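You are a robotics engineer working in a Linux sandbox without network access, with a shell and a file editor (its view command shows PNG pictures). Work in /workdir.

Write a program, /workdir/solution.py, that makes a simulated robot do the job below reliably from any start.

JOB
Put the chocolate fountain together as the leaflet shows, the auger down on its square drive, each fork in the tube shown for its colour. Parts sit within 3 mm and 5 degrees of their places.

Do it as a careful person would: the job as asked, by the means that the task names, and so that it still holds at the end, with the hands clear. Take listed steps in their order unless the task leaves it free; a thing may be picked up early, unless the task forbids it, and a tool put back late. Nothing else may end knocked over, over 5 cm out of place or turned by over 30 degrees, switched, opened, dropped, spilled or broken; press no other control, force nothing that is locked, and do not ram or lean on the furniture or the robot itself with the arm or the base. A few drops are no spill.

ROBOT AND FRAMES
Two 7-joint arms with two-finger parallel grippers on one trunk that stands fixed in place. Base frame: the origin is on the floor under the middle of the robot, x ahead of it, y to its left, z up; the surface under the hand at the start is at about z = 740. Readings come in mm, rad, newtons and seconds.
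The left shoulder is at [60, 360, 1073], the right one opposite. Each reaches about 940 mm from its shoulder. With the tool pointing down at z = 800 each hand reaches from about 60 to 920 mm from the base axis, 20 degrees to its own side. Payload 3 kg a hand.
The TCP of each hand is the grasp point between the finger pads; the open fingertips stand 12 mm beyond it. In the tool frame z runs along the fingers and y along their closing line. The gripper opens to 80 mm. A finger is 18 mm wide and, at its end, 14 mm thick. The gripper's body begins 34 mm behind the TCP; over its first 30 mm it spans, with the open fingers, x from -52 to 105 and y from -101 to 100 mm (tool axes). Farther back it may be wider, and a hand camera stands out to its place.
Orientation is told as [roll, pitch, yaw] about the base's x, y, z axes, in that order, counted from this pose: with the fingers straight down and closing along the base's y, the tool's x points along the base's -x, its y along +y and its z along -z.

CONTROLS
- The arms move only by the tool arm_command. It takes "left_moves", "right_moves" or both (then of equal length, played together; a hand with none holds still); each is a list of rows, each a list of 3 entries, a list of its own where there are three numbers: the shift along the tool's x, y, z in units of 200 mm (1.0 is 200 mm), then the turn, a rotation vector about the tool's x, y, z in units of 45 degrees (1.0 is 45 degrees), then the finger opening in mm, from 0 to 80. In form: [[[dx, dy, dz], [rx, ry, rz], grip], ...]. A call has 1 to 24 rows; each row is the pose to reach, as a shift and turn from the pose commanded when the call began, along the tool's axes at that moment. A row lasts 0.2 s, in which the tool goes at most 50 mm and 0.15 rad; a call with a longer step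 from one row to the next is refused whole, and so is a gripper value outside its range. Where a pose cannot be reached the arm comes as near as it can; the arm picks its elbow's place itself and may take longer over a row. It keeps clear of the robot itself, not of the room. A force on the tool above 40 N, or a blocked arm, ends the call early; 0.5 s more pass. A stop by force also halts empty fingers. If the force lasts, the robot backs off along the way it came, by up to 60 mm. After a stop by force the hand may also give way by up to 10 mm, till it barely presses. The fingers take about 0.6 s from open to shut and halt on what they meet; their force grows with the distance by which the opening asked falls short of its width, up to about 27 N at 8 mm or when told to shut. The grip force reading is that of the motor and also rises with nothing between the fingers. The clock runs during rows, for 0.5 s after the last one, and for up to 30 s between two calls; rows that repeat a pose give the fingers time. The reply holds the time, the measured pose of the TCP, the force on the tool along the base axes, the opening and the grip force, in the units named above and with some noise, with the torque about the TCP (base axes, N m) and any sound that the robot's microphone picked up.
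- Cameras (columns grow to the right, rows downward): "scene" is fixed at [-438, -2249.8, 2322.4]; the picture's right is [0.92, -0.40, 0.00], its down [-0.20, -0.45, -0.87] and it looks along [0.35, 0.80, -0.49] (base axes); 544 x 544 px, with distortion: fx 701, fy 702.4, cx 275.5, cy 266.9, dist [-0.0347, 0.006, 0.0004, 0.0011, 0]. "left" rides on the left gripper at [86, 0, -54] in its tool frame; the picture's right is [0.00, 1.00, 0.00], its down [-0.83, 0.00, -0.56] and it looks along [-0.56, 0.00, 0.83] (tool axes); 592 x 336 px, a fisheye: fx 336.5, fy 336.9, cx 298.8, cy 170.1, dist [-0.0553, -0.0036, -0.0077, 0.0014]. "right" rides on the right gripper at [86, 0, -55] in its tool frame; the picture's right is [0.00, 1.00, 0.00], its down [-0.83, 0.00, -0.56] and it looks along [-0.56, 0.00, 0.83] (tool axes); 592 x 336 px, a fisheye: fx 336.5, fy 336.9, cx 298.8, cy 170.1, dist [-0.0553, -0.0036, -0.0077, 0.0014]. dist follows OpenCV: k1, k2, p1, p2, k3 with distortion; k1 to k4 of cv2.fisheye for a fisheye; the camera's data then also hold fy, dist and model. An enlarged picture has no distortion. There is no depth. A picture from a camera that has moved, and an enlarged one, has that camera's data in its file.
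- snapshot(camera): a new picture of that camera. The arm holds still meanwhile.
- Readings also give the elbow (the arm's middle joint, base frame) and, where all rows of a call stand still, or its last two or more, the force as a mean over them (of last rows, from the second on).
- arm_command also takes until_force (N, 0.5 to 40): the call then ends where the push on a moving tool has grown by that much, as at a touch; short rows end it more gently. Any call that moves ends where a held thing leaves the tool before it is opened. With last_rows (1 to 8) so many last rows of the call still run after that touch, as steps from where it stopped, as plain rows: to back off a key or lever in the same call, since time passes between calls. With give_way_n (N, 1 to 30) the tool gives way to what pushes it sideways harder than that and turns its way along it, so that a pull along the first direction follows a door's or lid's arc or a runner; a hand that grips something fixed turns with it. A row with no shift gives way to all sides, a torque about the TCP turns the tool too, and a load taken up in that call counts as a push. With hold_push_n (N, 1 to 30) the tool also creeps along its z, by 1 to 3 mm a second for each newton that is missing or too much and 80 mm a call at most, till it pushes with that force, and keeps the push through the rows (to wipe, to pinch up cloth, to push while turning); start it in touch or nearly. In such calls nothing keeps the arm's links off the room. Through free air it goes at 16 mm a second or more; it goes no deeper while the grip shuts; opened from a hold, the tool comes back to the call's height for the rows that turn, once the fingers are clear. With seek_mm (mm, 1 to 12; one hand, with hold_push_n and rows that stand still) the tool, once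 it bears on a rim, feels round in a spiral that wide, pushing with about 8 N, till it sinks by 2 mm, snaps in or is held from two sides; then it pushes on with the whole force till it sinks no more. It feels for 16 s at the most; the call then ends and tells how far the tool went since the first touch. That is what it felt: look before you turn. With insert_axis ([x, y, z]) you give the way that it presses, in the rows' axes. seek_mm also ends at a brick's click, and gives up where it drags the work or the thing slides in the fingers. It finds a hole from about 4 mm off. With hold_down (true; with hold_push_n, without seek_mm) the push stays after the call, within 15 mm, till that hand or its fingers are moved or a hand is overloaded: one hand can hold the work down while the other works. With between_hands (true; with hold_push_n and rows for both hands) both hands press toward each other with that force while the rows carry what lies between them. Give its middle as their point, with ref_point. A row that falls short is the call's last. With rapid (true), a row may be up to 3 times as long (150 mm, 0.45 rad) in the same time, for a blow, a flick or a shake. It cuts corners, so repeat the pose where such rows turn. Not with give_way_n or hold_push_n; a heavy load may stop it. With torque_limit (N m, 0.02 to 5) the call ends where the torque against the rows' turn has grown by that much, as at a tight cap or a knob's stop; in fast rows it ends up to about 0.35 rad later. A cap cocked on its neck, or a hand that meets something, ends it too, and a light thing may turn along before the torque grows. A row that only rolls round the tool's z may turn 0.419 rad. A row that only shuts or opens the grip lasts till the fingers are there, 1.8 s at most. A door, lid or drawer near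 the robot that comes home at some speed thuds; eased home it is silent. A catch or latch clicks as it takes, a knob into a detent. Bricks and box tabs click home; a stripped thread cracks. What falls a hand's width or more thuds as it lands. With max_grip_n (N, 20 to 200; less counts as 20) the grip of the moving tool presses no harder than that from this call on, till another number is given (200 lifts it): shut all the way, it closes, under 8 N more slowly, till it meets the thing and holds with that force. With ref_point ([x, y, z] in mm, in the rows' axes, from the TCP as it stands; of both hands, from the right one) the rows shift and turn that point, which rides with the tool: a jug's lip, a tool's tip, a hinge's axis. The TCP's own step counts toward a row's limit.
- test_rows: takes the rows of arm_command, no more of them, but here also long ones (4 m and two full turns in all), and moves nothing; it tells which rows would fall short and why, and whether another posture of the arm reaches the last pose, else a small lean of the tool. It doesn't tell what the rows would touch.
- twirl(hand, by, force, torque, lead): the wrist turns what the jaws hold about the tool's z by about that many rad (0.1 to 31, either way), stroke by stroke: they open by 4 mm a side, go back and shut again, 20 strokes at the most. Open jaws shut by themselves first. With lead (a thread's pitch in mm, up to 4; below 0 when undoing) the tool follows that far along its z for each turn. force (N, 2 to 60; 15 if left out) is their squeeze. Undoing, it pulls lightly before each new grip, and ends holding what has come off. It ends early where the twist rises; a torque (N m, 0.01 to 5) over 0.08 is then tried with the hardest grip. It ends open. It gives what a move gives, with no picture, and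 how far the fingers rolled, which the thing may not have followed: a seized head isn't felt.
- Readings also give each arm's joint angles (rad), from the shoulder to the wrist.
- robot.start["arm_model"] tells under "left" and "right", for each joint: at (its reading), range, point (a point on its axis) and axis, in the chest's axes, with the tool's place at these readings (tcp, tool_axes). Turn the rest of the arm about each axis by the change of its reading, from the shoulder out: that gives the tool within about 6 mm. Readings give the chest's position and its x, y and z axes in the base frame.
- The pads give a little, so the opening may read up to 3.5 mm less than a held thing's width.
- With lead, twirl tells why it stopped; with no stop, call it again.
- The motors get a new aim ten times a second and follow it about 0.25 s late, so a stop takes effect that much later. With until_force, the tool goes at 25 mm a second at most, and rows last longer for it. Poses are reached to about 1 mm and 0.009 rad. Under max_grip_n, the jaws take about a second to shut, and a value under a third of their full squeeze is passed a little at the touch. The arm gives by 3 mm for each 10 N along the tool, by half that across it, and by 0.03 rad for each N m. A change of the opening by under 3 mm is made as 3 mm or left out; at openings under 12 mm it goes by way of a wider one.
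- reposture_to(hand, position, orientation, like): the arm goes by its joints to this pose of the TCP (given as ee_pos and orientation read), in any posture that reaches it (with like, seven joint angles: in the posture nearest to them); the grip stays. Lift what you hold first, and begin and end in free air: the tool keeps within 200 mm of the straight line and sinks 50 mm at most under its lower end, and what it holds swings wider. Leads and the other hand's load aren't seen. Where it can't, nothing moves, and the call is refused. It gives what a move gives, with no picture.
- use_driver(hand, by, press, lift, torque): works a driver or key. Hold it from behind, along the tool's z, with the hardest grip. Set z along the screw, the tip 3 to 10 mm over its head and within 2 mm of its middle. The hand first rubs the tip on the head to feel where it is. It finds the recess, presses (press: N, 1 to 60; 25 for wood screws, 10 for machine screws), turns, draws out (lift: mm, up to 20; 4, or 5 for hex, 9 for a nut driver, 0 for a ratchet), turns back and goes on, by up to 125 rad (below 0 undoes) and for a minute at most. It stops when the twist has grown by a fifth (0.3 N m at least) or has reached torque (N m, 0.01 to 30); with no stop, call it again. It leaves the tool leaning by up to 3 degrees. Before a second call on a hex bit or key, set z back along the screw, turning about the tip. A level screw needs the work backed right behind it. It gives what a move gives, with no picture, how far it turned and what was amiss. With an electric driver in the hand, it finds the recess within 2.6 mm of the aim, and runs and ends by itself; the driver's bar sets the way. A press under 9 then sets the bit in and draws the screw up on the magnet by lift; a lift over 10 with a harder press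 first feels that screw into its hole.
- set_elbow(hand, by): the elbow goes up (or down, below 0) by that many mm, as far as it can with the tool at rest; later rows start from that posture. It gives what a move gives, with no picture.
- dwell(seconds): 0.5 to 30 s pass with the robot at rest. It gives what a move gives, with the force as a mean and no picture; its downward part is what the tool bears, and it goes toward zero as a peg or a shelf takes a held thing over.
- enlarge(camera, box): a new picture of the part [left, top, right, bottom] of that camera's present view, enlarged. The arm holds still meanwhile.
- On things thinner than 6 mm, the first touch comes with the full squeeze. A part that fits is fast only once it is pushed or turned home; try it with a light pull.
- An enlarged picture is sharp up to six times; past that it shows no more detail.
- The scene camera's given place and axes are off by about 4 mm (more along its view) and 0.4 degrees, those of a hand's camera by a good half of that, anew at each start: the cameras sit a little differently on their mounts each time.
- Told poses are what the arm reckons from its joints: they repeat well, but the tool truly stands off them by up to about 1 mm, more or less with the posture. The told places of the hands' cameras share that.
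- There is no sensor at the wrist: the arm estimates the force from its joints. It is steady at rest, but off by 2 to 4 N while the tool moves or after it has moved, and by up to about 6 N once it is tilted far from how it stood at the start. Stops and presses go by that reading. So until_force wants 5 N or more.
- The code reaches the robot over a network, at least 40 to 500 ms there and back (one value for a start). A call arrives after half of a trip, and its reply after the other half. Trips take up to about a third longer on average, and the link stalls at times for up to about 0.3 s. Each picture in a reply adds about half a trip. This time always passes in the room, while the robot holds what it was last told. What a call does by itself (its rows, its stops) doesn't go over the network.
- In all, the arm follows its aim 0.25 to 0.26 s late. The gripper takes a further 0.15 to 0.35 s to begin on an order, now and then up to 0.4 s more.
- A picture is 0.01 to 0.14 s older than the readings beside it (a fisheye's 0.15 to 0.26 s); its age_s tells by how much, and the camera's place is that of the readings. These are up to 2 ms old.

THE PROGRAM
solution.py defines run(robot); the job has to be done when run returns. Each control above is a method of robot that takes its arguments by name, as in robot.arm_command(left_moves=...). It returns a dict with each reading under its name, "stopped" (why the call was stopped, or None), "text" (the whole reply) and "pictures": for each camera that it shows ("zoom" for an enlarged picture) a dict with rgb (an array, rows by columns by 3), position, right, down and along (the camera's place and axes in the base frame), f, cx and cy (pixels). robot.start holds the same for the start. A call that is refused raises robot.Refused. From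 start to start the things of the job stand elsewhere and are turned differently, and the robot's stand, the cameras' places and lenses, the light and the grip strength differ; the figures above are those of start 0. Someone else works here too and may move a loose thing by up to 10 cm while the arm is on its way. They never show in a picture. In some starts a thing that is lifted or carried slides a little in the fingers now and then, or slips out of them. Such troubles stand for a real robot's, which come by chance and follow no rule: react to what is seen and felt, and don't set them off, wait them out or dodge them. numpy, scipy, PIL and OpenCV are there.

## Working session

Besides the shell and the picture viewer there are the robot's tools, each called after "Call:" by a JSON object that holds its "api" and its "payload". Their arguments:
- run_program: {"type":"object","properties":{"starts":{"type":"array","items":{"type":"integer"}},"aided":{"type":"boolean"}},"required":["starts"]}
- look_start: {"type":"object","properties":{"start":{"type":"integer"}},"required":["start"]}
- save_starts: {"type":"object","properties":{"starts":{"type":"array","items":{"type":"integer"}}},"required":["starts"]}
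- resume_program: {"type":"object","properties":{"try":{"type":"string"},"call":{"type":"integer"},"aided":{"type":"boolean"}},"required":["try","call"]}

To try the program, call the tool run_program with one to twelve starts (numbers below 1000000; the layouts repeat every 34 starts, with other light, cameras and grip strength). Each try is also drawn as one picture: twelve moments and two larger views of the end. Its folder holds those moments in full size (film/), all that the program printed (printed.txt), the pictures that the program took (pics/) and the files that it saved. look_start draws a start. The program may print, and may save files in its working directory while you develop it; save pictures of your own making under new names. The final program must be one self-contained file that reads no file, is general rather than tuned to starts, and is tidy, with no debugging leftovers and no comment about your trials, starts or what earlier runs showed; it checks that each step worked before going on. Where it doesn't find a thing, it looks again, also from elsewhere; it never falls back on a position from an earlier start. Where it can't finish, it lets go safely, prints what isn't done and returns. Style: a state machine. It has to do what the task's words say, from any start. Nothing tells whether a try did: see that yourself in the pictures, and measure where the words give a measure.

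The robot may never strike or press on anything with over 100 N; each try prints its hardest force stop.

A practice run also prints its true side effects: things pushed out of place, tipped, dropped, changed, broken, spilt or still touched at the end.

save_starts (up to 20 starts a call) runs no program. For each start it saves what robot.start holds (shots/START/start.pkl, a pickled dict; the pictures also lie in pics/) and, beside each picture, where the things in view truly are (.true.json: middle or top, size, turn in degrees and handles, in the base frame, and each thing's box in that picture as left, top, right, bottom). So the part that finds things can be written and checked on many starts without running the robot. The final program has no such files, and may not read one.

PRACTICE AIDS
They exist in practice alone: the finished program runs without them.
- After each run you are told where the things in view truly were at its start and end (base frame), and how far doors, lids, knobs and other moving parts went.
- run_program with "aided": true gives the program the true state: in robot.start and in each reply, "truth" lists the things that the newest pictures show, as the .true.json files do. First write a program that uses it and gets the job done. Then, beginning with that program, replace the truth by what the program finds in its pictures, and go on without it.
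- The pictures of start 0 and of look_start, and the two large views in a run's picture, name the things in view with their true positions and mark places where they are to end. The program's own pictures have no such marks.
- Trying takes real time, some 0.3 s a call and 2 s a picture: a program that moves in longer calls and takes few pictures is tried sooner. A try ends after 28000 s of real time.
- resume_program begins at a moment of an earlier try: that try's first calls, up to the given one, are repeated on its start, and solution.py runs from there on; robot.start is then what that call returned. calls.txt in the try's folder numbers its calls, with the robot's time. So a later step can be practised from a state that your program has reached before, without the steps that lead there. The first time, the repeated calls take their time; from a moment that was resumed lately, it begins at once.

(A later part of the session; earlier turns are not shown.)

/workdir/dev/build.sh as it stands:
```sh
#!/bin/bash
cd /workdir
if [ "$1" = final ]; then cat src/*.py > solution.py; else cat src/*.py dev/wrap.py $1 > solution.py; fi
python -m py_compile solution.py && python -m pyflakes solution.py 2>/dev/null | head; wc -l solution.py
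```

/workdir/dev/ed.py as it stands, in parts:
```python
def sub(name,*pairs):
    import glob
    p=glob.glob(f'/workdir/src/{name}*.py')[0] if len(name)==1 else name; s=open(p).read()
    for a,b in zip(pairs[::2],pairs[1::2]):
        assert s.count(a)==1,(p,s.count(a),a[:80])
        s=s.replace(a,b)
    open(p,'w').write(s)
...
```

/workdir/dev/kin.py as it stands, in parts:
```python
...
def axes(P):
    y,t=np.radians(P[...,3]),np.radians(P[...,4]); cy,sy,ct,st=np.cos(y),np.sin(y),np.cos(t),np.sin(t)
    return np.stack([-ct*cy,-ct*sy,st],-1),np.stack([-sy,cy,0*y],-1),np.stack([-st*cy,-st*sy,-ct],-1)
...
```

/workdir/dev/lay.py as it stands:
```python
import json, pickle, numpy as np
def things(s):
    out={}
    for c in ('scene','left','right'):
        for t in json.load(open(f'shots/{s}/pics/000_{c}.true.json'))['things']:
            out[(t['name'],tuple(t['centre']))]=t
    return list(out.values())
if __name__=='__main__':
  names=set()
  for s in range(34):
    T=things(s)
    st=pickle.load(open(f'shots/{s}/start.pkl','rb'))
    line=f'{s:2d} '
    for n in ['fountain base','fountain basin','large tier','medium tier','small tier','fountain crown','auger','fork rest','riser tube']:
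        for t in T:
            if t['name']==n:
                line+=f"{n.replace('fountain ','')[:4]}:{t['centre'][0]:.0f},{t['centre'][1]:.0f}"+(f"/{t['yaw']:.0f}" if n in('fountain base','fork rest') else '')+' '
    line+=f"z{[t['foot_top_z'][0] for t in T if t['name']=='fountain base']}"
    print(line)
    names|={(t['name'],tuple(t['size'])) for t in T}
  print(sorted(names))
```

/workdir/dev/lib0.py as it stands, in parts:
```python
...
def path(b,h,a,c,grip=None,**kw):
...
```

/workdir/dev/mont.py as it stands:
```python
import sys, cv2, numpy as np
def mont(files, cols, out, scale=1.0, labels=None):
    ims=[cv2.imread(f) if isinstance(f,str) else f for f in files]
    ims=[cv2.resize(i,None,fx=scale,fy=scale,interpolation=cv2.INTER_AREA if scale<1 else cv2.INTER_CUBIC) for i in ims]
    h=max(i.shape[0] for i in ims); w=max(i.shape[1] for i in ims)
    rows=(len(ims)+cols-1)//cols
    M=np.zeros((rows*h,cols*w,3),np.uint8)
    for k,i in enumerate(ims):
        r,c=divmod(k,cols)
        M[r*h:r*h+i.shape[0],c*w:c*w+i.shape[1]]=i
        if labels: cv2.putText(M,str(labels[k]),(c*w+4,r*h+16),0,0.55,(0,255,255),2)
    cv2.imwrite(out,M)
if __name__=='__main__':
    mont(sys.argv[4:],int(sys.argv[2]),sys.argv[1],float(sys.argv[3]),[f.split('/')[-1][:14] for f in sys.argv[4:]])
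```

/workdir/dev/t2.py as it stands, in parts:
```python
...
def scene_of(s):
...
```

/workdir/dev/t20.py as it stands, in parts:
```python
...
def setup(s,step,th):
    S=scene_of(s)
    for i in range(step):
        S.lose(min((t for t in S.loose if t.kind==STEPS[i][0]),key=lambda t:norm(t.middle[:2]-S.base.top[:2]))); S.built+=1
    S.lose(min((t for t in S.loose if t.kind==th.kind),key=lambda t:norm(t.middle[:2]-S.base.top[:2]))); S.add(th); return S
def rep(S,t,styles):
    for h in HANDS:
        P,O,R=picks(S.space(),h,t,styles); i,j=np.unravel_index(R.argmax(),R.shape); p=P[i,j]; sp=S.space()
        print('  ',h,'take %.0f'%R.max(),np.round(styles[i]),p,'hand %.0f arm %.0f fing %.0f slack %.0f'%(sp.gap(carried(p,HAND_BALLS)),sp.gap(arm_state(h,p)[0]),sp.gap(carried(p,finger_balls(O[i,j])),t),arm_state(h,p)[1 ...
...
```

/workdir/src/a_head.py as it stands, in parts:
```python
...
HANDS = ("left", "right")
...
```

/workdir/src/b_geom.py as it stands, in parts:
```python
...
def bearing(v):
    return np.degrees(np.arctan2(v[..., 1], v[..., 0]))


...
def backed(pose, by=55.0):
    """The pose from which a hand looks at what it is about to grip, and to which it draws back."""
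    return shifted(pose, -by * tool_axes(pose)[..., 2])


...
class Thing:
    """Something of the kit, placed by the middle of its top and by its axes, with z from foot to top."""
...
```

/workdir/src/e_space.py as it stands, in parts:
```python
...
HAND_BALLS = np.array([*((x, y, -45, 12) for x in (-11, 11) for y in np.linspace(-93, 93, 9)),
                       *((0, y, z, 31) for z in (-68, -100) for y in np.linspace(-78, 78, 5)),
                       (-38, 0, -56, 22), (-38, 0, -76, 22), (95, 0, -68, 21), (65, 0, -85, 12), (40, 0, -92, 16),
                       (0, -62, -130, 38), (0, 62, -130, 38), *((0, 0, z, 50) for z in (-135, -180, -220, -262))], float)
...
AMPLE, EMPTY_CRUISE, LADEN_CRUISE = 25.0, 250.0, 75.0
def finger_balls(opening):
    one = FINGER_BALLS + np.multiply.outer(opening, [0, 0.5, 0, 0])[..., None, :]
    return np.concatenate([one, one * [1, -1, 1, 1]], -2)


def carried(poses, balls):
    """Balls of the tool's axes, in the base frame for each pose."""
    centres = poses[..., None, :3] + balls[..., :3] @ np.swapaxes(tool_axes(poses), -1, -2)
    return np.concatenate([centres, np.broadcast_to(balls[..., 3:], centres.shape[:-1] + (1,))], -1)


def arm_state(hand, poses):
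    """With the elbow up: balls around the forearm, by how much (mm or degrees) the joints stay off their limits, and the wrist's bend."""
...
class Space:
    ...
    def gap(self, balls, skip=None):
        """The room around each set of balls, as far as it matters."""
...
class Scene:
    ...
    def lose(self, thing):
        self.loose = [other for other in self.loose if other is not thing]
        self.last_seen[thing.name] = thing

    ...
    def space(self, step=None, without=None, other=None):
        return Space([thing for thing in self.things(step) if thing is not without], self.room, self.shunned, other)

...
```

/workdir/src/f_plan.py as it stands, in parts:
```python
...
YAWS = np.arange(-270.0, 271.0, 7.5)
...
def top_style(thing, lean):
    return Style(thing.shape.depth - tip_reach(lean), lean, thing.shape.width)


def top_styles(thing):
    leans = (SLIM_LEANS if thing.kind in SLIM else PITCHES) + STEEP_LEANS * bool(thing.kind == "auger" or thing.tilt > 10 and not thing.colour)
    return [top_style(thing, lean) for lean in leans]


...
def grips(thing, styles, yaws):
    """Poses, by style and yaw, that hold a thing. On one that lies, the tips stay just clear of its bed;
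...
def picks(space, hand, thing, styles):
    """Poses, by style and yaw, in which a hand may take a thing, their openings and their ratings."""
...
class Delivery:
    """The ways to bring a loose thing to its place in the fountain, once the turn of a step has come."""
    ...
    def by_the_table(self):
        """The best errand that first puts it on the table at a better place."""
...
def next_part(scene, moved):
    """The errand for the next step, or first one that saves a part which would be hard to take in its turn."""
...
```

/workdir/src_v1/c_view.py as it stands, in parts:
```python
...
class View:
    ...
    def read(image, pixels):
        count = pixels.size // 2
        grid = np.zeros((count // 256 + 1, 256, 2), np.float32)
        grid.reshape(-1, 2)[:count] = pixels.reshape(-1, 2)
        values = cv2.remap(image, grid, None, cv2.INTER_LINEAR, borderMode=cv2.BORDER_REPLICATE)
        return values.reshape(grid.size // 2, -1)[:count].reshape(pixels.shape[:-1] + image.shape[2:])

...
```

```bash
cd /workdir; python - <<'E'
import glob,re
rows=[]
for f in sorted(glob.glob('runs/0[23]*_start*/log.txt')):
    if f<'runs/022': continue
    L=open(f).read().split('\n')
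    for i,l in enumerate(L):
        m=re.match(r'\[(\d+) t\d+\] take (\w+) (.*?) (left|right) (-?\d+) pick',l)
        if m and int(m[5])<-2:
            nxt=[]
            for k in L[i+1:]:
                if re.match(r'\[\d+ t\d+\] (take|recover|sight_tower)',k): break
                if re.match(r'^\w+: ',k) or 'STOP' in k or 'SOUND' in k or 'EMUL' in k: nxt.append(k.strip()[:70])
                mm=re.match(r'\[\d+ t\d+\] (\w+)',k)
                if mm: nxt.append(mm[1])
            rows.append((int(m[5]),f[5:-8],m[1],m[2],m[3],m[4],' | '.join(nxt)[:200]))
for r in sorted(rows): print(*r)
E
```

```text
-29 030_start3 620 seat small tier left hand_over | seat | check_seated
-26 030_start3 548 seat small tier left take: the fingers have not caught the small tier
-21 033_start308 704 seat crown right take: the crown is not where it was
-20 030_start3 473 seat small tier left take: the fingers have not caught the small tier
-18 033_start308 620 seat crown right take: the right hand has met something on its way to the crown
-16 024_start14 452 seat riser right seat | check_seated
-16 025_start14 371 seat riser right seat | check_seated
-16 026_start23 386 seat auger left seat | turn_auger | check_seated
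-16 033_start306 937 seat auger left take: the left hand has met something on its way to the auger | give_up
-14 033_start302 536 seat auger right seat | turn_auger | check_seated
-13 027_start27 235 seat medium tier left seat | seat: the left hand finds no free way
-12 028_start27 295 seat medium tier left seat | check_seated
-11 033_start302 463 seat auger left take: the auger is not where it was
-9 025_start14 865 plant blue fork right 
-9 025_start16 528 seat medium tier left seat | check_seated
-9 026_start25 660 plant yellow fork right STOP 674 stopped in row 1 (right hand): the force on the tool passed i | hand_over | hand_over: the hands find no place to meet
-9 028_start9 469 seat auger left seat | check_seated
-9 033_start306 869 seat auger left take: the left hand has met something on its way to the auger
-8 026_start16 239 seat medium tier left seat | check_seated
-8 027_start16 248 seat medium tier left seat | check_seated
-8 033_start308 568 seat auger left seat | check_seated
-7 026_start25 573 aside blue fork right put_aside
-6 024_start7 171 seat riser right seat | check_seated
-6 025_start16 446 seat riser right take: the right hand has met something on its way to the riser
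-6 025_start16 503 seat riser left seat | check_seated
-6 026_start24 668 plant yellow fork left take: the fingers have not caught the yellow fork
-5 025_start16 339 seat riser left take: the left hand has met something on its way to the riser
-5 033_start306 532 aside auger left take: the fingers have not caught the auger
-5 033_start306 681 aside auger left put_aside
-5 033_start306 709 seat auger left take: the left hand has met something on its way to the auger
-5 033_start306 769 aside auger left put_aside
-5 033_start306 802 seat auger left take: the left hand has met something on its way to the auger
-4 026_start30 579 plant yellow fork left plant | plant: the tube is not where it was
-4 033_start306 475 aside auger left take: the fingers have not caught the auger
-4 033_start306 592 aside auger left put_aside
-4 033_start306 626 seat auger left take: the left hand has met something on its way to the auger
-3 025_start16 286 seat riser right take: the right hand has met something on its way to the riser
-3 027_start26 285 seat medium tier left seat | check_seated
-3 028_start4 422 seat auger left seat | turn_auger | check_seated
```

```bash
cd /workdir; sed -n '/^\[6[0-9][0-9] t[0-9]*\] take seat crown/,$p' runs/033_start308/log.txt | cut -c1-220 | head -70
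```

```text
[620 t1093] take seat crown right -18 pick[612.7 -58.4 785.3  90.8  -8. ] drop[ 590.8   40.3 1041.1   37.5   -8. ]
   fit#624 crown 0.51 d[-0.3 -0.2  0.2] up[0.6 0. ] ERR[-0.7  0.3 -0.1] tilt0
take: the right hand has met something on its way to the crown
[626 t1104] recover
[628 t1106] resurvey
    leads [[882, -90, 756], [613, -58, 765], [542, 110, 765], [665, 97, 765], [655, 41, 860], [557, 97, 860], [557, -16, 860]]
[656 t1146] search
    locate#668 crown lead[882.5 -90.5 756.5] -> 0.30 [885.9 -89.5 781.8] tilt 97 ERR[272.9 -30.5  11.8] tilt0 cpu 6
[683 t1200] search
    locate#695 crown lead[612.5 -58.4 765.4] -> 0.61 [612.6 -58.6 769.4] tilt 1 ERR[-0.4  0.4 -0.6] tilt0 cpu 4
[700 t1232] sight_tower
   fit#704 riser 0.63 d[-0.3  0.7  0. ] up[0. 0.] ERR[-0.5  0.3  0.5] tilt0
[704 t1242] take seat crown right -21 pick[612.8 -58.9 783.8 -62.9   1.3] drop[ 589.9   40.7 1040.    37.5    0. ]
   fit#710 crown 0.17 d[ 4.1  3.5 -0.2] up[ 0.6 -1.2] ERR[ 3.7  3.9 -0.8] tilt0
take: the crown is not where it was
[710 t1259] recover
[712 t1262] resurvey
   SOUND 713 ['heard: thud']
    leads [[882, -90, 756], [485, 229, 765], [613, -59, 765], [661, 98, 765], [655, 41, 860], [557, 97, 860], [557, -16, 860]]
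[741 t1304] search
    locate#752 crown lead[882.5 -90.5 756.5] -> 0.35 [876.  -89.2 790.3] tilt 95 ERR[261.  -30.2  20.3] tilt0 cpu 7
[766 t1357] search
    locate#776 crown lead[485.3 228.7 765.4] -> 0.15 [484.  230.  765.4] tilt 76 ERR[-131.   289.    -4.6] tilt0 cpu 6
[784 t1396] search
    locate#797 crown lead[612.6 -58.6 765.4] -> 0.54 [614.3 -58.6 769.7] tilt 1 ERR[-0.7  0.4 -0.3] tilt0 cpu 5
[802 t1436] sight_tower
   fit#810 riser 0.26 d[-9.4 -0.7 -0. ] up[0. 0.] ERR[  94.5 -126.   195.5] tilt111
sight_tower: the riser is not where it was
[810 t1456] recover
[812 t1459] resurvey
[834 t1489] sight_tower
   fit#842 riser 0.27 d[-9.6 -0.4  0. ] up[0. 0.] ERR[  94.3 -125.7  195.5] tilt111
sight_tower: the riser is not where it was
[842 t1508] recover
[844 t1511] resurvey
[871 t1546] sight_tower
   fit#879 riser 0.26 d[-9.9 -0.6 -0. ] up[0. 0.] ERR[  93.9 -125.9  195.5] tilt111
sight_tower: the riser is not where it was
[879 t1566] recover
[881 t1569] resurvey
[906 t1603] sight_tower
   fit#914 riser 0.26 d[-9.4 -0.7 -0. ] up[0. 0.] ERR[  94.5 -126.   195.5] tilt111
sight_tower: the riser is not where it was
[914 t1623] recover
[916 t1626] resurvey
[941 t1660] sight_tower
   fit#949 riser 0.27 d[-9.7 -0.4 -0. ] up[0. 0.] ERR[  94.1 -125.7  195.5] tilt111
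sight_tower: the riser is not where it was
[949 t1680] recover
[951 t1683] resurvey
[976 t1716] sight_tower
   fit#984 riser 0.27 d[-8.7 -0.7 -0. ] up[0. 0.] ERR[  95.1 -126.   195.5] tilt111
sight_tower: the riser is not where it was
[984 t1736] give_up
not done: crown, red fork, yellow fork, green fork, blue fork
```

```bash
cd /workdir; dev/build.sh; cat dev/t20.py; echo ------; cat dev/t21.py | head -60; cat dev/common.py | head -60
```

```text
2211 solution.py
from t18 import *
def setup(s,step,th):
    S=scene_of(s)
    for i in range(step):
        S.lose(min((t for t in S.loose if t.kind==STEPS[i][0]),key=lambda t:norm(t.middle[:2]-S.base.top[:2]))); S.built+=1
    S.lose(min((t for t in S.loose if t.kind==th.kind),key=lambda t:norm(t.middle[:2]-S.base.top[:2]))); S.add(th); return S
def rep(S,t,styles):
    for h in HANDS:
        P,O,R=picks(S.space(),h,t,styles); i,j=np.unravel_index(R.argmax(),R.shape); p=P[i,j]; sp=S.space()
        print('  ',h,'take %.0f'%R.max(),np.round(styles[i]),p,'hand %.0f arm %.0f fing %.0f slack %.0f'%(sp.gap(carried(p,HAND_BALLS)),sp.gap(arm_state(h,p)[0]),sp.gap(carried(p,finger_balls(O[i,j])),t),arm_state(h,p)[1]))
if __name__=='__main__':
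  t=Thing('crown',[612.6,-58.6,786.]); S=setup(308%34,8,t); rep(S,t,top_styles(t)); rep(S,t,[top_style(t,l) for l in (55,60,-25,-35,-42,-48,-55)])
  for yaw in range(0,360,45):
    t=Thing('small',[0,0,0]).stood(np.array([788,226.]),tilted(119.,float(yaw))); S=setup(312%34,6,t); print(yaw); rep(S,t,side_styles(t,(-180,)))
  t=Thing('riser',[0,0,0]).stood(np.array([293,-462.]),tilted(90.,157.)); S=setup(311%34,5,t); e=next_part(S,Counter()); print(e.score,e.purpose,e.hand,e.placer,e.pick)
  t=Thing('auger',[0,0,0]).stood(np.array([401,248.]),tilted(90.,0.)); S=setup(306%34,7,t); e=next_part(S,Counter()); print(e.score,e.purpose,e.hand,e.placer,e.pick,e.drop,e.target.tilt)
------
from t20 import *
PUSH=60.
def plan_nudge(D):
    scene,thing=D.scene,D.thing; space,options=scene.space(),[]
    for way in heading(np.arange(0.,360.,22.5)):
        moved=thing.at(thing.top+PUSH*way); path=space.gap(thing.balls()+np.linspace(0.2,1,5)[:,None,None]*np.r_[PUSH*way,0]+[0,0,8,0],thing)
        if path.min()<-2 or scene.room.exposure(moved.middle)>60: continue
        ray=thing.middle-np.arange(140,0,-2.)[:,None]*way; tip=ray[np.argmax(thing.distance(ray)<21)]
        poses=pose_of(tip,YAWS[::2],np.array([0,24,45,-15,-30])[:,None]); poses=shifted(poses,-12*tool_axes(poses)[...,2]+(0.15*np.abs(poses[...,4:]))*UP).reshape(-1,5)
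        nxt=None
        for hand in HANDS:
            r=np.minimum(rate(space,hand,poses,0.,40*UP),np.min([space.merit(hand,shifted(poses,s*(PUSH+10)*way),0.,thing) for s in (0.5,1)],0))
            if r.max()>POOR:
                if nxt is None: nxt=max(D.starting_at(moved).score,max(picks(scene.space(without=thing),h,moved,D.styles+side_styles(thing,(-90,90,-180))*bool(thing.tilt>30))[2].max() for h in HANDS))
                options.append((min(r.max(),10)+0.5*np.clip(nxt,-60,15),r.max(),nxt,hand,poses[r.argmax()],bearing(way)))
    return max(options,key=lambda o:o[0],default=None)
def tell(name,S,t):
    D=Delivery(S,t,S.built); t0=time.time(); o=plan_nudge(D)
    print(name,t.middle,'tilt %.0f direct %.0f'%(t.tilt,D.direct.score),'->',o and 'push %.0f next %.0f %s %s dir %.0f'%o[1:],'%.0fs'%(time.time()-t0),flush=True)
t=Thing('crown',[612.6,-58.6,786.]); tell('308',setup(308%34,8,t),t)
t=Thing('small',[0,0,0]).stood(np.array([788,226.]),tilted(119.,200.)); tell('312',setup(312%34,6,t),t)
for kind,seeds in dict(crown=(0,11,13,15,18,20,29,30,34,36,38),riser=(18,29,34),fork=(3,33),small=(1,4,5,9,10,14,38),medium=(5,7,13,27)).items():
    for seed in seeds:
        s,S,t=fallen(seed,kind); tell(f'{kind}{seed}',S,t)
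import sys,pickle,glob,time,os; sys.path.insert(0,'/workdir/dev')
from mont import mont
import numpy as np,cv2
def src(names=None):
    return ''.join(open(f).read() for f in sorted(glob.glob('/workdir/src/*.py')) if names is None or os.path.basename(f)[0] in names)
NAMES={'fountain base':'base','fountain basin':'basin','riser tube':'riser','large tier':'large','medium tier':'medium','small tier':'small','fountain crown':'crown','auger':'auger','narrow pot':'pot','dipping fork':'fork','fork rest':'rest','leaflet':'leaflet'}
def truth(T):
    out={}
    for t in T:
        k=NAMES.get(t['name'])
        if k is None: continue
        c=np.array(t['centre'],float)
        if k=='base': c[:2]-=32*np.array([np.cos(np.radians(t['yaw'])),np.sin(np.radians(t['yaw']))])
        out.setdefault(k,[]).append(np.r_[c,t['yaw']])
    return out
def overlay(view,wire,origin,axes,flip=True,im=None,col=(0,0,255)):
    im=np.ascontiguousarray(view.rgb[...,::-1]).copy() if im is None else im
    for p in view.project(origin+wire[0]@axes.T):
        if np.abs(p).max()<5000: cv2.circle(im,(int(p[0]*8),int(p[1]*8)),9,col,-1,cv2.LINE_AA,3)
    return np.ascontiguousarray(im[::-1,::-1]) if flip else im
def load_view(View,f,opening=80):
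    r=pickle.load(open(f,'rb')); c=list(r['pictures'].values())[0]
    A=np.array([c[k] for k in('right','down','along')]).T
    M=np.array([[0,1,0],[-0.827,0,-0.5623],[-0.5623,0,0.827]]).T
    R=A@M.T; tcp=np.array(c['position'])-R@[86,0,-54.5]
    return View(c,tcp,R,opening,np.zeros(6))
def recs(run,G):
    run=glob.glob(f'/workdir/runs/{run}*')[0] if not os.path.exists(run) else run
    R=pickle.load(open(run+'/recs.pkl','rb'))
    for r in R: r['run']=run
    return R
def view_of(r,G,mount=None):
    f=pic_file(r['run'],r['n'])
    p=dict(r['pic'],rgb=cv2.imread(f)[...,::-1].copy())
    return G['View'](p,r['tcp'],r['tool'],r['opening'],p['mount'] if mount is None else mount)
def draw(v,th,col=(0,0,255),im=None):
    im=np.ascontiguousarray(v.rgb[...,::-1]).copy() if im is None else im
    for p in v.project(th.wire(v.place)[0]):
        if np.abs(p).max()<5000: cv2.circle(im,(int(p[0]*8),int(p[1]*8)),8,col,-1,cv2.LINE_AA,3)
    return im
_PM={}
def pic_file(run,n):
    if run not in _PM:
        ns=[int(l.split()[0]) for l in open(run+'/calls.txt') if 'enlarge' in l or 'snapshot' in l]
        fs=sorted((f for f in glob.glob(run+'/pics/*.png') if not os.path.basename(f).startswith('000')),key=lambda f:int(os.path.basename(f).split('_')[0]))
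        _PM[run]=dict(zip(ns,fs))
    return _PM[run][n]
```

```bash
cd /workdir; cat > dev/t22.py <<'E'
from t20 import *
t=Thing('crown',[612.6,-58.6,786.]); S=setup(308%34,8,t); print(S.base.top, bearing(S.base.axes[:,0]),[ (x.name,x.middle.round()) for x in S.loose], S.pot.top)
sp=S.space()
for p in ([612.7,-58.4,785.3,90.8,-8.],[612.8,-58.9,783.8,-62.9,1.3]):
    for q in (np.array(p),backed(np.array(p))):
        print(q,'hand %.0f arm %.0f fing %.0f'%(sp.gap(carried(q,HAND_BALLS)),sp.gap(arm_state('right',q)[0]),sp.gap(carried(q,finger_balls(79.)),t)))
rep(S,t,top_styles(t)); rep(S,t,[top_style(t,l) for l in (55,60,-25,-35,-42,-48,-55)])
for l in (30,42,48,55,61,68,75,82,-35,-45,-55,-65):
    st=[top_style(t,l)]; P=grips(t,st,YAWS)[0]
    for h in HANDS:
        a=sp.gap(carried(P,HAND_BALLS)); b=sp.gap(arm_state(h,P)[0]); c=sp.gap(carried(P,finger_balls(79.)),t); sl=arm_state(h,P)[1]
        m=np.minimum(np.minimum(a,b),np.minimum(6*c,sl)); j=m.argmax(); print(l,h,P[j],'hand %.0f arm %.0f fing %.0f slack %.0f'%(a[j],b[j],c[j],sl[j]))
E
python dev/t22.py
```

```text
[589.  41. 840.] -100.0 [('blue fork', array([ 676., -229.,  760.])), ('green fork', array([ 664., -158.,  760.])), ('red fork', array([ 682., -264.,  760.])), ('yellow fork', array([ 670., -194.,  760.])), ('crown', array([613., -59., 770.]))] [896. 292. 815.]
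[613. -58. 785.  91.  -8.] hand -15 arm 18 fing 2
[613. -66. 840.  91.  -8.] hand 8 arm 47 fing 6
[613. -59. 784. -63.   1.] hand -19 arm 21 fing -3
[613. -60. 839. -63.   1.] hand -19 arm 44 fing -3
   left take -19 [-1. 24. 57.] [613. -59. 787. -90.  24.] hand -16 arm 33 fing -3 slack 50
   right take -18 [ 1. -8. 57.] [613. -59. 785.  90.  -8.] hand -15 arm 19 fing 2 slack 41
   left take -43 [ -1. -25.  57.] [ 613.  -59.  787. -240.  -25.] hand -20 arm 32 fing -3 slack 6
   right take -23 [ 0. 60. 57.] [615. -64. 786. -68.  60.] hand -15 arm 128 fing -1 slack 77
30 left [ 613.  -59.  787. -105.   30.] hand -16 arm 49 fing 2 slack 56
30 right [ 613.  -59.  787. -105.   30.] hand -16 arm 17 fing 2 slack 29
42 left [ 612.  -61.  787. -105.   42.] hand -20 arm 88 fing 3 slack 31
42 right [ 612.  -61.  787. -105.   42.] hand -20 arm 62 fing 3 slack 45
48 left [ 611.  -64.  787. -105.   48.] hand -17 arm 103 fing -2 slack 18
48 right [ 611.  -64.  787. -105.   48.] hand -17 arm 91 fing -2 slack 46
55 left [ 611.  -64.  786. -105.   55.] hand -15 arm 117 fing -3 slack 4
55 right [615. -64. 786. -68.  55.] hand -16 arm 111 fing -1 slack 75
61 left [ 611.  -64.  786. -112.   61.] hand -23 arm 98 fing 3 slack 13
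61 right [615. -64. 786. -68.  61.] hand -15 arm 126 fing -1 slack 77
68 left [ 611.  -64.  785. -112.   68.] hand -20 arm 68 fing 2 slack 2
68 right [615. -64. 785. -68.  68.] hand -12 arm 106 fing -1 slack 76
75 left [ 611.  -64.  784. -112.   75.] hand -18 arm 38 fing 1 slack -10
75 right [614. -64. 784. -75.  75.] hand -12 arm 88 fing 3 slack 66
82 left [ 611.  -64.  783. -112.   82.] hand -17 arm 12 fing 1 slack -22
82 right [ 611.  -64.  783. -112.   82.] hand -17 arm 97 fing 1 slack 20
-35 left [613. -59. 787.  75. -35.] hand -19 arm 65 fing 2 slack -21
-35 right [613. -59. 787.  75. -35.] hand -19 arm 32 fing 2 slack 34
-45 left [613. -59. 787.  75. -45.] hand -21 arm 94 fing 2 slack -22
-45 right [613. -59. 787.  82. -45.] hand -19 arm 74 fing -2 slack 58
-55 left [613. -59. 786.  75. -55.] hand -17 arm 119 fing 2 slack -20
-55 right [613. -59. 786. 120. -55.] hand -17 arm 110 fing -2 slack 63
-65 left [613. -59. 785.  75. -65.] hand -25 arm 80 fing 1 slack -16
-65 right [613. -59. 785.  75. -65.] hand -25 arm 157 fing 1 slack 34
```

```bash
cd /workdir; cat dev/t18.py; echo -----; cat dev/t19.py; echo ----; cat dev/t2.py; cat dev/ed.py
```

```text
from t2 import *
np.set_printoptions(suppress=True,precision=0,linewidth=200)
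def fallen(seed,kind):
    rng=np.random.default_rng(seed); s=int(rng.integers(34)); S=scene_of(s)
    step=9 if kind=='fork' else int(rng.choice([i for i,(k,_) in enumerate(STEPS) if k==kind]))
    for i in range(step):
        S.lose(min((t for t in S.loose if t.kind==STEPS[i][0]),key=lambda t:norm(t.middle[:2]-S.base.top[:2]))); S.built+=1
    th=min((t for t in S.loose if t.kind==kind),key=lambda t:norm(t.middle[:2]-S.base.top[:2])); S.lose(th)
    tilts={'riser':[90,90,90,0,180],'crown':[79,0,180],'small':[0,180,118],'auger':[90],'fork':[90],'basin':[0]}.get(kind,[0,180]); tilt=rng.choice(tilts)
    while True:
        a=rng.random(); p=(a*th.middle[:2]+(1-a)*S.base.top[:2]+rng.normal(0,70,2)); t=th.stood(p,tilted(float(tilt),rng.uniform(0,360)))
        B=t.balls()+[0,0,8,0]; g=Space(S.things(),S.room,[]).gap(B)
        g=min(g,S.space().room.distance(t.middle[None]+[0,0,60])[0]-min(t.size,60))
        if kind=='fork' and norm(t.middle[:2]-S.rest)<110: continue
        if g>0 and p[0]>335: break
    S.add(t); return s,S,t
if __name__=='__main__':
  for kind in sys.argv[1].split(','):
    sc=[]; t0=time.time()
    for seed in range(int(sys.argv[2]),int(sys.argv[3])):
        s,S,t=fallen(seed,kind); D=Delivery(S,t,S.built); d=D.direct.score; a=-999
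        if d<min(FAIR,D.limit-4): a=D.by_the_table().score
        b=a if a>max(d+4,-40) else d; sc.append(b)
        if b<POOR: print(f'  {kind} seed {seed} s{s} at {t.middle} tilt {t.tilt:.0f} yaw {bearing(t.up):.0f} rel {((t.middle-S.base.top)@S.base.axes)[:2]} direct {d:.0f} aside {a:.0f} limit {D.limit:.0f}',flush=True)
    sc=np.array(sc); print(kind,'n',len(sc),'<POOR',(sc<POOR).sum(),'<-40',(sc<-40).sum(),f'{time.time()-t0:.0f}s',flush=True)
-----
from t18 import *
for seed in map(int,sys.argv[2:]):
    s,S,t=fallen(seed,sys.argv[1]); D=Delivery(S,t,S.built); styles=D.styles+side_styles(t,(-90,90,-180))
    for h in HANDS:
        P,O,R=picks(S.space(),h,t,styles); i,j=np.unravel_index(R.argmax(),R.shape); print(seed,h,'take %.0f'%R.max(),styles[i],P[i,j])
    e=D.by_the_table()
    if e.thing:
        n=D.starting_at(e.target); L=placings(S.space(without=t),e.hand,e.target,[e.style],40.)[1].max()
        print('   aside',e.score,e.hand,e.style,e.target.middle,bearing(e.target.up),'leave',L,'next',n.score,n.hand,n.placer,n.style,n.pick,n.drop)
----
from common import *
from lay import things
exec(src('abcdef'))
SH={9:(0,100),14:(0,50),22:(-50,50),26:(0,50),30:(0,50)}
class FakePlan(Plan):
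    def __init__(s,low,high,step):
        s.low,s.step=np.array(low,float),step; s.grid=np.stack(np.meshgrid(*(np.arange(a,b,step) for a,b in zip(low,high)),indexing='ij'),-1)
def scene_of(s):
    TT=things(s); T=truth(TT); sh=np.array(SH.get(s,(0,0)))
    for t in TT:
        if t['name'] in('door slab','side wall','gable wall'): sh=np.array(t['centre'][:2])-[{'d':581,'s':623,'g':707}[t['name'][0]],-495]
    if abs(sh[0])>60: sh[0]=0
    R=Room.__new__(Room); R.plan=FakePlan((190,-580),(1160,800),4.); x,y=np.moveaxis(R.plan.grid,-1,0)
    R.leaflet=np.array([875+sh[0],30+sh[1]]); R.far=R.leaflet[0]+193; R.left=585+sh[1]
    R.strange=spread((abs(x-670-sh[0])<90)&(y<-430+sh[1]),4.); R.inland=spread((x<325)|(y>575+sh[1])|(x>R.far),4.); R.edge=325
    S=Scene(); S.room=R; b=T['base'][0]; S.base=Thing('base',np.r_[b[:2],840],turned(b[3])); S.pot=Thing('pot',np.r_[T['auger'][0][:2],815])
    S.loose=[Thing(k,np.r_[t[:2],740+KINDS[k].height+8*(k=='auger')]) for k in('basin','riser','large','medium','small','crown','auger') for t in T[k]]
    S.order=('blue','green','yellow','red'); S.rest=T['rest'][0][:2] if 'rest' in T else np.array([0,0.])
    for f,c in zip(T.get('fork',[]),np.random.default_rng(s).permutation(list(COLOURS))): S.loose.append(lying_fork(str(c),f[:3]-37*heading(f[3]+90),f[3]+90,20))
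    return S
def fmt(e): return f"{(e.thing.colour or e.thing.kind)[:3]}{'*' if e.purpose=='aside' else ''}{e.hand[0].upper()}{e.pick[4]:.0f}:{e.score:.0f}"
if __name__=='__main__':
  for s in map(int,sys.argv[1:]):
    S=scene_of(s); moved=Counter(); line=f'{s:2d} n{[len(plan_sights(S,h)) for h in HANDS]}'; t0=time.time()
    while S.built<9:
        e=next_part(S,moved)
        if e.purpose=='aside' or e.score<12: line+=' '+fmt(e)
        if e.purpose=='aside': moved[e.thing.name]+=1; S.lose(e.thing); S.loose.append(e.target)
        else: S.lose(e.thing); S.built+=1
    line+=f' ({time.time()-t0:.0f}s) |'; t0=time.time()
    while S.loose:
        e=next_fork(S,moved); line+=' '+fmt(e); k=wrap(e.pick[3]-bearing(e.thing.up),180)
        if abs(k)>1: line+=f'k{k:.0f}'
        if e.purpose=='aside': moved[e.thing.name]+=1; S.lose(e.thing); S.loose.append(e.target)
        else:
            S.lose(e.thing); load=squared(e.thing,e.pick).into(e.pick[:3],tool_axes(e.pick))
            try: g,t=plan_meeting(S,e.hand,load,top_style(load,e.drop[4])); line+=f'@{g[0]:.0f},{g[1]:.0f},{g[2]-740:.0f}'
            except Trouble: line+='!MEET'
            a=wrap(e.drop[3]-bearing(S.base.axes[:,0])-180)
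            if e.drop[4] or abs(a)>1: line+=f'/t{e.drop[4]:.0f},{a:.0f}'
            S.planted.append(e.thing.colour)
    print(line,f'({time.time()-t0:.0f}s)',flush=True)
def sub(name,*pairs):
    import glob
    p=glob.glob(f'/workdir/src/{name}*.py')[0] if len(name)==1 else name; s=open(p).read()
    for a,b in zip(pairs[::2],pairs[1::2]):
        assert s.count(a)==1,(p,s.count(a),a[:80])
        s=s.replace(a,b)
    open(p,'w').write(s)
def block(name,start,end,new):
    import glob
    p=glob.glob(f'/workdir/src/{name}*.py')[0]; s=open(p).read()
    assert s.count(start)==1,(start,s.count(start)); a=s.index(start); b=s.index(end,a+1) if end else len(s)
    open(p,'w').write(s[:a]+new+s[b:])
```

```bash
cd /workdir; (timeout 550 python dev/t2.py $(seq 0 16) > /tmp/t2_before_a.txt &  timeout 550 python dev/t2.py $(seq 17 33) > /tmp/t2_before_b.txt; wait); cat /tmp/t2_before_[ab].txt | cut -c1-230
```

```text
 0 n[5, 5] (10s) | greR0:23@520,-180,200 yelR0:21@520,-180,200 red*L36:12k8 redR17:19k15@520,-180,200 bluR17:10k38@520,-180,200 (4s)
 1 n[5, 5] cro*R10:23 (12s) | redR0:22@520,-180,200 greR0:24@520,-180,200 bluR0:21@520,-180,200 yelR-15:16k-8@450,-180,200 (2s)
 2 n[5, 5] augL-48:1 croR36:11 (10s) | redR0:15@520,-180,200/t0,-30 bluR0:14@520,-180,200/t0,-20 gre*R17:13 greL0:18k22@520,180,200 yelR0:15k-30@520,-180,200/t0,-30 (5s)
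 3 n[5, 5] cro*L24:19 (12s) | bluR0:23@520,-180,200 yelR0:23@520,-180,200 redR-15:18@450,-180,200 greR-15:10k-45@450,-180,200 (2s)
 4 n[5, 5] cro*L10:22 augL-42:5 (12s) | bluR0:18@520,-180,200 yelR0:15@520,-180,200/t0,-30 red*R10:14 redL10:18k-30@520,180,200 greR0:15k-30@520,-180,200/t0,-20 (5s)
 5 n[5, 5] (11s) | bluL0:24@450,-270,200 redL0:24@450,-270,200 greR0:23@520,-180,200 yelR0:22k-8@520,-180,200 (2s)
 6 n[5, 5] cro*L10:17 medL30:11 (13s) | redR0:16@520,-180,200/t-10,0 yelR0:13@520,-180,200/t-10,0 greL17:11@520,180,200/t-10,-40 bluL17:9k45@520,180,200 (2s)
 7 n[5, 5] risR48:-133 medL48:10 (10s) | greR0:24@520,-180,200 bluR0:24@520,-180,200 redR0:23@520,-180,200 yelR0:23@520,-180,200 (2s)
 8 n[5, 5] ris*L10:19 sma*L17:22 croR48:5 (13s) | bluL0:24@520,180,200 redL0:24@520,180,200 yelL0:24@520,180,200 greL17:16k-22@450,-270,200 (3s)
 9 n[5, 5] (10s) | greL0:24@450,-270,200 bluL0:24@450,-270,200 yelL0:9k-8@450,-270,200 red*L24:16k8 redR0:25@520,-90,200 (5s)
10 n[5, 5] (10s) | redR0:23@520,-180,200 greR0:23@520,-180,200 yelR0:23@520,-180,200 bluR-15:19@450,-180,200 (2s)
11 n[5, 5] cro*L10:10 (12s) | yelL0:24@520,180,200 bluL0:23@520,180,200 greL0:24@520,180,200 redR0:22k-8@520,-90,200 (2s)
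12 n[5, 5] (9s) | redL0:24@450,-270,200 bluL0:22@450,-270,200 yelL0:24@450,-270,280 greL17:18k15@450,-270,200 (2s)
13 n[5, 5] medL-15:8 (10s) | bluR0:19@520,-180,200 yelR0:21k-8@520,-180,200 redL17:19@520,180,200 greL17:10k22@520,180,200 (2s)
14 n[5, 5] risR48:8 smaL0:11 (9s) | bluL0:24@450,-270,200 yelR0:23@520,-90,200 redR0:23@520,-90,200 greR0:22@520,-90,200 (2s)
15 n[5, 5] (9s) | redR0:20@520,-180,200/t-10,0 yelR0:20@520,-180,200/t-10,0 greR0:20@520,-180,200/t-10,0 bluR0:20@520,-180,200/t-10,0 (2s)
16 n[5, 5] medL36:-9 (8s) | yelR0:14@520,-90,200/t0,-40 bluR0:8@520,-180,200/t0,50 red*R0:15 redL0:22k-8@520,180,200 greR0:13k-30@520,-180,200/t0,-30 (3s)
17 n[5, 5] cro*L17:21 (12s) | yelR0:19@520,-180,200/t-10,0 redR0:16@520,-180,200/t-10,0 bluR-15:15@450,-180,200/t-10,0 greR-8:17k-22@450,-180,200/t-10,0 (2s)
18 n[5, 5] (10s) | yelR0:19@520,-180,200/t-10,0 bluL17:18@520,180,200/t-10,0 redR0:16@520,-180,200/t-10,0 gre*L30:12k22 greR10:20@520,-180,200/t-10,0 (4s)
19 n[5, 5] augL-42:12 (9s) | greR0:23@520,-180,200 bluR0:23@520,-180,200 redR0:23@520,-180,200 yelR-8:13k-30@520,-180,200 (2s)
20 n[5, 5] (9s) | redR0:14@520,-180,200/t0,-40 yelR-15:14@450,-180,200/t0,-40 greR0:14k-15@520,-180,200/t0,-30 bluR0:11@520,-180,200/t0,60 (2s)
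21 n[5, 5] augL-42:12 (10s) | greL0:24@450,180,200 redR0:23@520,-180,200 yelL0:21k-15@450,180,200 bluR10:11k52@520,-180,200 (2s)
22 n[5, 5] (10s) | greL0:23@450,180,200 bluL10:20@450,180,200 yelR0:18@520,-180,200 redR0:17@520,-180,200 (2s)
23 n[5, 5] cro*L17:20 augL-35:-21 (11s) | greR0:20@520,-180,200 yelR0:20k-15@520,-90,200 redL17:11k8@520,180,200 blu*L30:16 bluR10:22k8@520,-90,200 (5s)
24 n[5, 5] cro*L17:21 risR48:8 augL-35:2 (13s) | greR-8:13@450,-90,200/t0,50 yel*R17:14 yelL0:18k38@520,180,200 redR-8:13k-45@450,-90,200/t0,-40 blu*L36:14 bluL17:18k-15@520,180,200 (6s)
25 n[5, 5] cro*L10:22 (12s) | bluR0:23@450,-180,200 yel*R0:17 yelR0:24@450,-180,200 red*R24:14 redR0:24@450,-180,200 gre*R30:8 greL0:12k-52@520,180,200 (12s)
26 n[5, 5] medL48:-4 augL-42:12 (10s) | yelL0:23@450,90,280 greL0:23@450,180,280 redR-15:19@450,-180,200 bluR0:17k-38@520,-180,200 (2s)
27 n[5, 5] medL48:-11 (11s) | redR0:23@520,-90,200 yelR0:23@520,-90,200 bluR0:23@520,-90,200 greR-8:17k15@450,-180,200 (2s)
28 n[5, 5] croR48:9 (8s) | yelL10:21@520,180,200 bluL17:15k-22@520,180,200 gre*L10:18 greL10:23@520,180,200 redL10:18k22@520,180,200 (5s)
29 n[5, 5] (10s) | redR0:21@520,-180,200/t-10,0 yelR0:21@520,-180,200/t-10,0 greR0:21@520,-180,200/t-10,0 bluR0:21@520,-180,200/t-10,0 (2s)
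30 n[5, 5] cro*L0:23 (12s) | redL17:19@450,-270,200 bluL17:18k-15@450,-270,200 yel*R10:14k-8 yelL0:19k30@520,180,200 greR-8:12k-52@520,-180,200/t0,-30 (4s)
31 n[5, 5] risL10:9 (8s) | yelR0:11@520,-180,200 bluR0:9@520,-180,200 gre*R10:7k-22 greL17:11k-15@520,90,200 red*R-15:3k-38 redL17:7k-15@520,90,200 (6s)
32 n[5, 5] medL36:1 croL30:8 (9s) | yelL0:24@450,180,200 bluL0:24@450,180,200 greL0:23@450,180,200 redL0:24@450,180,200 (2s)
33 n[5, 5] medL36:4 (9s) | bluR0:24@520,-180,200 greR0:23@520,-180,200 redR0:21@520,-180,200/t-10,0 yelR0:21@520,-180,200/t-10,0 (2s)
```

```bash
cd /workdir; ls -d runs/*_start7 runs/*_start41 2>/dev/null; for r in runs/02*_start7; do echo $r; grep -h "take\|^   (" $r/log.txt | cut -c1-200 | head -14; done; cat > dev/t23.py <<'E'
from t20 import *
S=scene_of(7); moved=Counter()
print(S.base.top,[(x.name,x.middle.round()) for x in S.loose],S.room.leaflet,S.room.left)
while S.built<9:
    e=next_part(S,moved); print(fmt(e),e.pick,e.drop)
    if e.score<-40:
        rep(S,e.thing,top_styles(e.thing)); D=Delivery(S,e.thing,S.built); print('limit',D.limit,D.by_the_table().score)
        for h in HANDS: print(h,D.ends[h][1].max(1))
        for h in HANDS: print(h,picks(S.space(),h,e.thing,D.styles)[2].max(1))
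    if e.purpose=='aside': moved[e.thing.name]+=1; S.lose(e.thing); S.loose.append(e.target)
    else: S.lose(e.thing); S.built+=1
E
python dev/t23.py
```

```text
runs/008_start7
runs/009_start7
runs/024_start7
runs/027_start7
runs/028_start7
runs/024_start7
[79 t137] take seat basin left 22 pick[593.  295.  769.   -7.5   0. ] drop[447.5  63.4 854.  -37.5   0. ]
[104 t173] take seat riser left 24 pick[686.  103.  799.  -22.5   0. ] drop[447.3  61.8 900.  -37.5   0. ]
[132 t208] take seat large tier left 19 pick[389.  485.5 778.4  22.5  10. ] drop[448.3  62.4 899.4 -37.5  10. ]
[171 t265] take seat riser right -6 pick[ 918.5 -146.   801.7 -135.    48. ] drop[449.3  62.5 958.7  15.   48. ]
[213 t329] take seat medium tier left 6 pick[915.5 502.  777.7 180.   48. ] drop[448.7  62.9 956.7 -37.5  48. ]
[265 t408] take seat riser right 12 pick[ 909.5 -246.5  801.9  172.5   30. ] drop[ 448.6   62.6 1014.9   45.    30. ]
[300 t464] take seat small tier left 21 pick[767. 238. 774.  30.   0.] drop[ 447.8   63.4 1010.   -37.5    0. ]
take: the small tier is not where it was
[351 t549] take seat small tier left 21 pick[767.1 239.1 774.   30.    0. ] drop[ 448.3   62.5 1010.   -37.5    0. ]
[385 t595] take seat auger left 16 pick[773.  358.  950.9 -22.5 -30. ] drop[ 448.2   62.7 1041.9  -15.   -30. ]
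[395 t611] take seat auger left 15 pick[772.8 342.3 950.3 -17.8 -28.6] drop[ 449.8   62.6 1041.9  -15.   -30. ]
[428 t666] take seat crown right 24 pick[755.   -9.5 771.   30.    0. ] drop[ 449.7   62.7 1040.    45.     0. ]
[467 t715] take plant yellow fork right 24 pick[715.4 -88.8 766.5 168.3   0. ] drop[327.5  21.1 899.   27.7   0. ]
[512 t785] take plant blue fork right 24 pick[ 708.1 -124.4  766.4  168.6    0. ] drop[362.9 -46.1 899.   27.7   0. ]
runs/027_start7
[92 t154] take seat basin left 22 pick[593.  295.  769.   -7.5   0. ] drop[447.7  63.1 854.  -37.5   0. ]
[121 t194] take seat riser left 24 pick[684.5 103.  799.  -22.5   0. ] drop[447.5  62.2 900.  -37.5   0. ]
[148 t229] take seat large tier left 19 pick[389.  485.5 778.4  22.5  10. ] drop[448.2  62.5 899.4 -37.5  10. ]
[187 t285] take seat riser right -2 pick[ 913.7 -150.3  801.7 -127.5   48. ] drop[453.3  64.5 958.7  15.   48. ]
[239 t362] take seat medium tier left 2 pick[910.1 501.2 777.7 172.5  48. ] drop[451.7  60.1 956.7 -37.5  48. ]
[300 t453] take seat riser right 13 pick[ 909.5 -246.5  801.6  187.5   24. ] drop[ 447.9   64.1 1014.6   45.    24. ]
take: the riser is not where it was
runs/028_start7
[92 t155] take seat basin left 23 pick[593.  295.  770.   -7.5   0. ] drop[447.8  63.1 855.  -37.5   0. ]
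[119 t192] take seat riser left 24 pick[684.5 103.  799.  -22.5   0. ] drop[447.4  62.3 900.  -37.5   0. ]
[148 t229] take seat large tier left 19 pick[389.  485.5 778.4  22.5  10. ] drop[447.4  62.6 899.4 -37.5  10. ]
[186 t284] take seat riser right -2 pick[ 915.2 -151.8  801.7 -127.5   48. ] drop[452.3  63.1 958.7  15.   48. ]
[238 t360] take seat medium tier left 10 pick[910.1 502.  777.7 180.   48. ] drop[451.7  59.3 956.7 -37.5  48. ]
[305 t458] take seat riser right 13 pick[ 909.5 -248.   801.6  187.5   24. ] drop[ 447.9   61.6 1014.6   45.    24. ]
[345 t516] take seat small tier left 22 pick[765.5 238.  774.   30.    0. ] drop[ 447.4   62.3 1010.   -37.5    0. ]
[382 t565] take seat auger left 16 pick[773.  358.  950.9 -22.5 -30. ] drop[ 448.1   61.9 1041.9  -60.   -30. ]
[426 t633] take seat crown right 25 pick[756.5  -9.5 771.   30.    0. ] drop[ 448.9   60.5 1040.    45.     0. ]
[470 t686] take plant yellow fork right 24 pick[715.2 -88.8 766.4 168.4   0. ] drop[327.8  20.8 899.   27.6   0. ]
[533 t775] take plant blue fork right 24 pick[ 707.9 -124.2  766.4  168.5    0. ] drop[363.  -46.5 899.   27.6   0. ]
[602 t875] take plant red fork right 23 pick[ 701.4 -159.7  766.3  168.5    0. ] drop[310.2  54.5 899.   27.6   0. ]
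[666 t973] take plant green fork right 23 pick[ 694.4 -195.   766.5  168.6    0. ] drop[345.4 -12.9 899.   27.6   0. ]
[446.  64. 840.] [('basin', array([594., 297., 755.])), ('riser', array([686., 105., 774.])), ('riser', array([ 913., -246.,  774.])), ('riser', array([ 922., -145.,  774.])), ('large tier', array([391., 486., 758.])), ('medium tier', array([916., 502., 757.])), ('small tier', array([767., 240., 756.])), ('crown', array([756.,  -9., 756.])), ('auger', array([772., 359., 850.])), ('red fork', array([ 724., -164.,  760.])), ('green fork', array([738., -93., 760.])), ('yellow fork', array([ 717., -199.,  760.])), ('blue fork', array([ 731., -129.,  760.]))] [825.  80.] 635.0
basL0:23 [594. 297. 770.  -8.   0.] [446.  64. 855. -38.   0.]
risL0:24 [686. 105. 799. -22.   0.] [446.  64. 900. -38.   0.]
larL10:19 [391. 486. 778.  22.  10.] [446.  64. 899. -38.  10.]
risR48:-133 [ 919. -149.  802. -128.   48.] [451.  65. 959.  15.  48.]
   left take -595 [ 7. 48. 36.] [ 917. -142.  802. -210.   48.] hand -74 arm 48 fing -49 slack -88
   right take -133 [ 7. 48. 36.] [ 919. -149.  802. -128.   48.] hand -16 arm 94 fing -20 slack 1
limit 24.99962032053922 -inf
left [25. 24. 23. 22. 21. 21. 20. 19. 23. 20.]
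right [25. 24. 23. 22. 21. 21. 20. 19. 23. 20.]
left [-695. -665. -646. -629. -618. -609. -601. -595. -671. -652.]
right [-585. -555. -536. -520. -509. -254. -281. -133. -561. -542.]
medL48:10 [911. 502. 778. 180.  48.] [451.  61. 957. -38.  48.]
risR48:13 [ 909. -250.  802. -135.   48.] [ 451.   63. 1015.  -15.   48.]
smaL0:21 [767. 240. 774.  30.   0.] [ 446.   64. 1010.  -38.    0.]
augL-30:16 [772. 359. 951. -22. -30.] [ 446.   64. 1042.  -15.  -30.]
croR0:25 [756.  -9. 771.  30.   0.] [ 446.   64. 1040.   45.    0.]
```

```bash
cd /workdir; grep -h "mounts" runs/028_start7/log.txt | cut -c1-300; python - <<'E'
import sys; sys.path.insert(0,'dev')
from lay import things
for s in (7,16,23,27):
    print(s,[(t['name'],t['centre']) for t in things(s) if t['name'] in('leaflet','door slab','side wall','gable wall','leaflet stand')])
E
```

```text
   mounts {'left': [-0.32, -0.35, 2.0, -0.03, -0.06, -0.04], 'right': [-0.32, 2.75, -4.31, -0.03, -0.06, -0.01]} [447.8  63.1 840. ] -152.40100581543277 left 636.0 edge 250.0 far 1017.9999999999955
7 [('gable wall', [657.0, -445.0, 796.0])]
16 []
23 [('side wall', [623.0, -495.0, 776.0])]
27 [('door slab', [581.0, -395.0, 774.0]), ('side wall', [623.0, -395.0, 776.0])]
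```

```bash
cd /workdir; python - <<'E'
import sys; sys.path.insert(0,'/workdir/dev')
from ed import sub
sub('e','''        """How good poses are: the room around arm and fingers, less a toll near the joints' limits."""''',
'''        """How good poses are: the room around arm and fingers, less a toll near the joints' limits. A sure clash rules them out."""''',
'''        room = np.minimum(self.gap(np.concatenate([carried(poses[able], HAND_BALLS), arm[able]], -2)), 6 * self.gap(fingers, between))
''','''        room = self.gap(np.concatenate([carried(poses[able], HAND_BALLS), arm[able]], -2))
        room = np.minimum(room - 50 * (room < -CLASH), 6 * self.gap(fingers, between))
''',
'AMPLE, EMPTY_CRUISE, LADEN_CRUISE = 25.0, 250.0, 75.0','AMPLE, CLASH, EMPTY_CRUISE, LADEN_CRUISE = 25.0, 13.0, 250.0, 75.0')
E
(timeout 550 python dev/t2.py $(seq 0 16) > /tmp/t2_after_a.txt &  timeout 550 python dev/t2.py $(seq 17 33) > /tmp/t2_after_b.txt; wait); diff <(cat /tmp/t2_before_[ab].txt | sed 's/([0-9]*s)//g') <(cat /tmp/t2_after_[ab].txt| sed 's/([0-9]*s)//g'); dev/build.sh
```

```text
2212 solution.py
```

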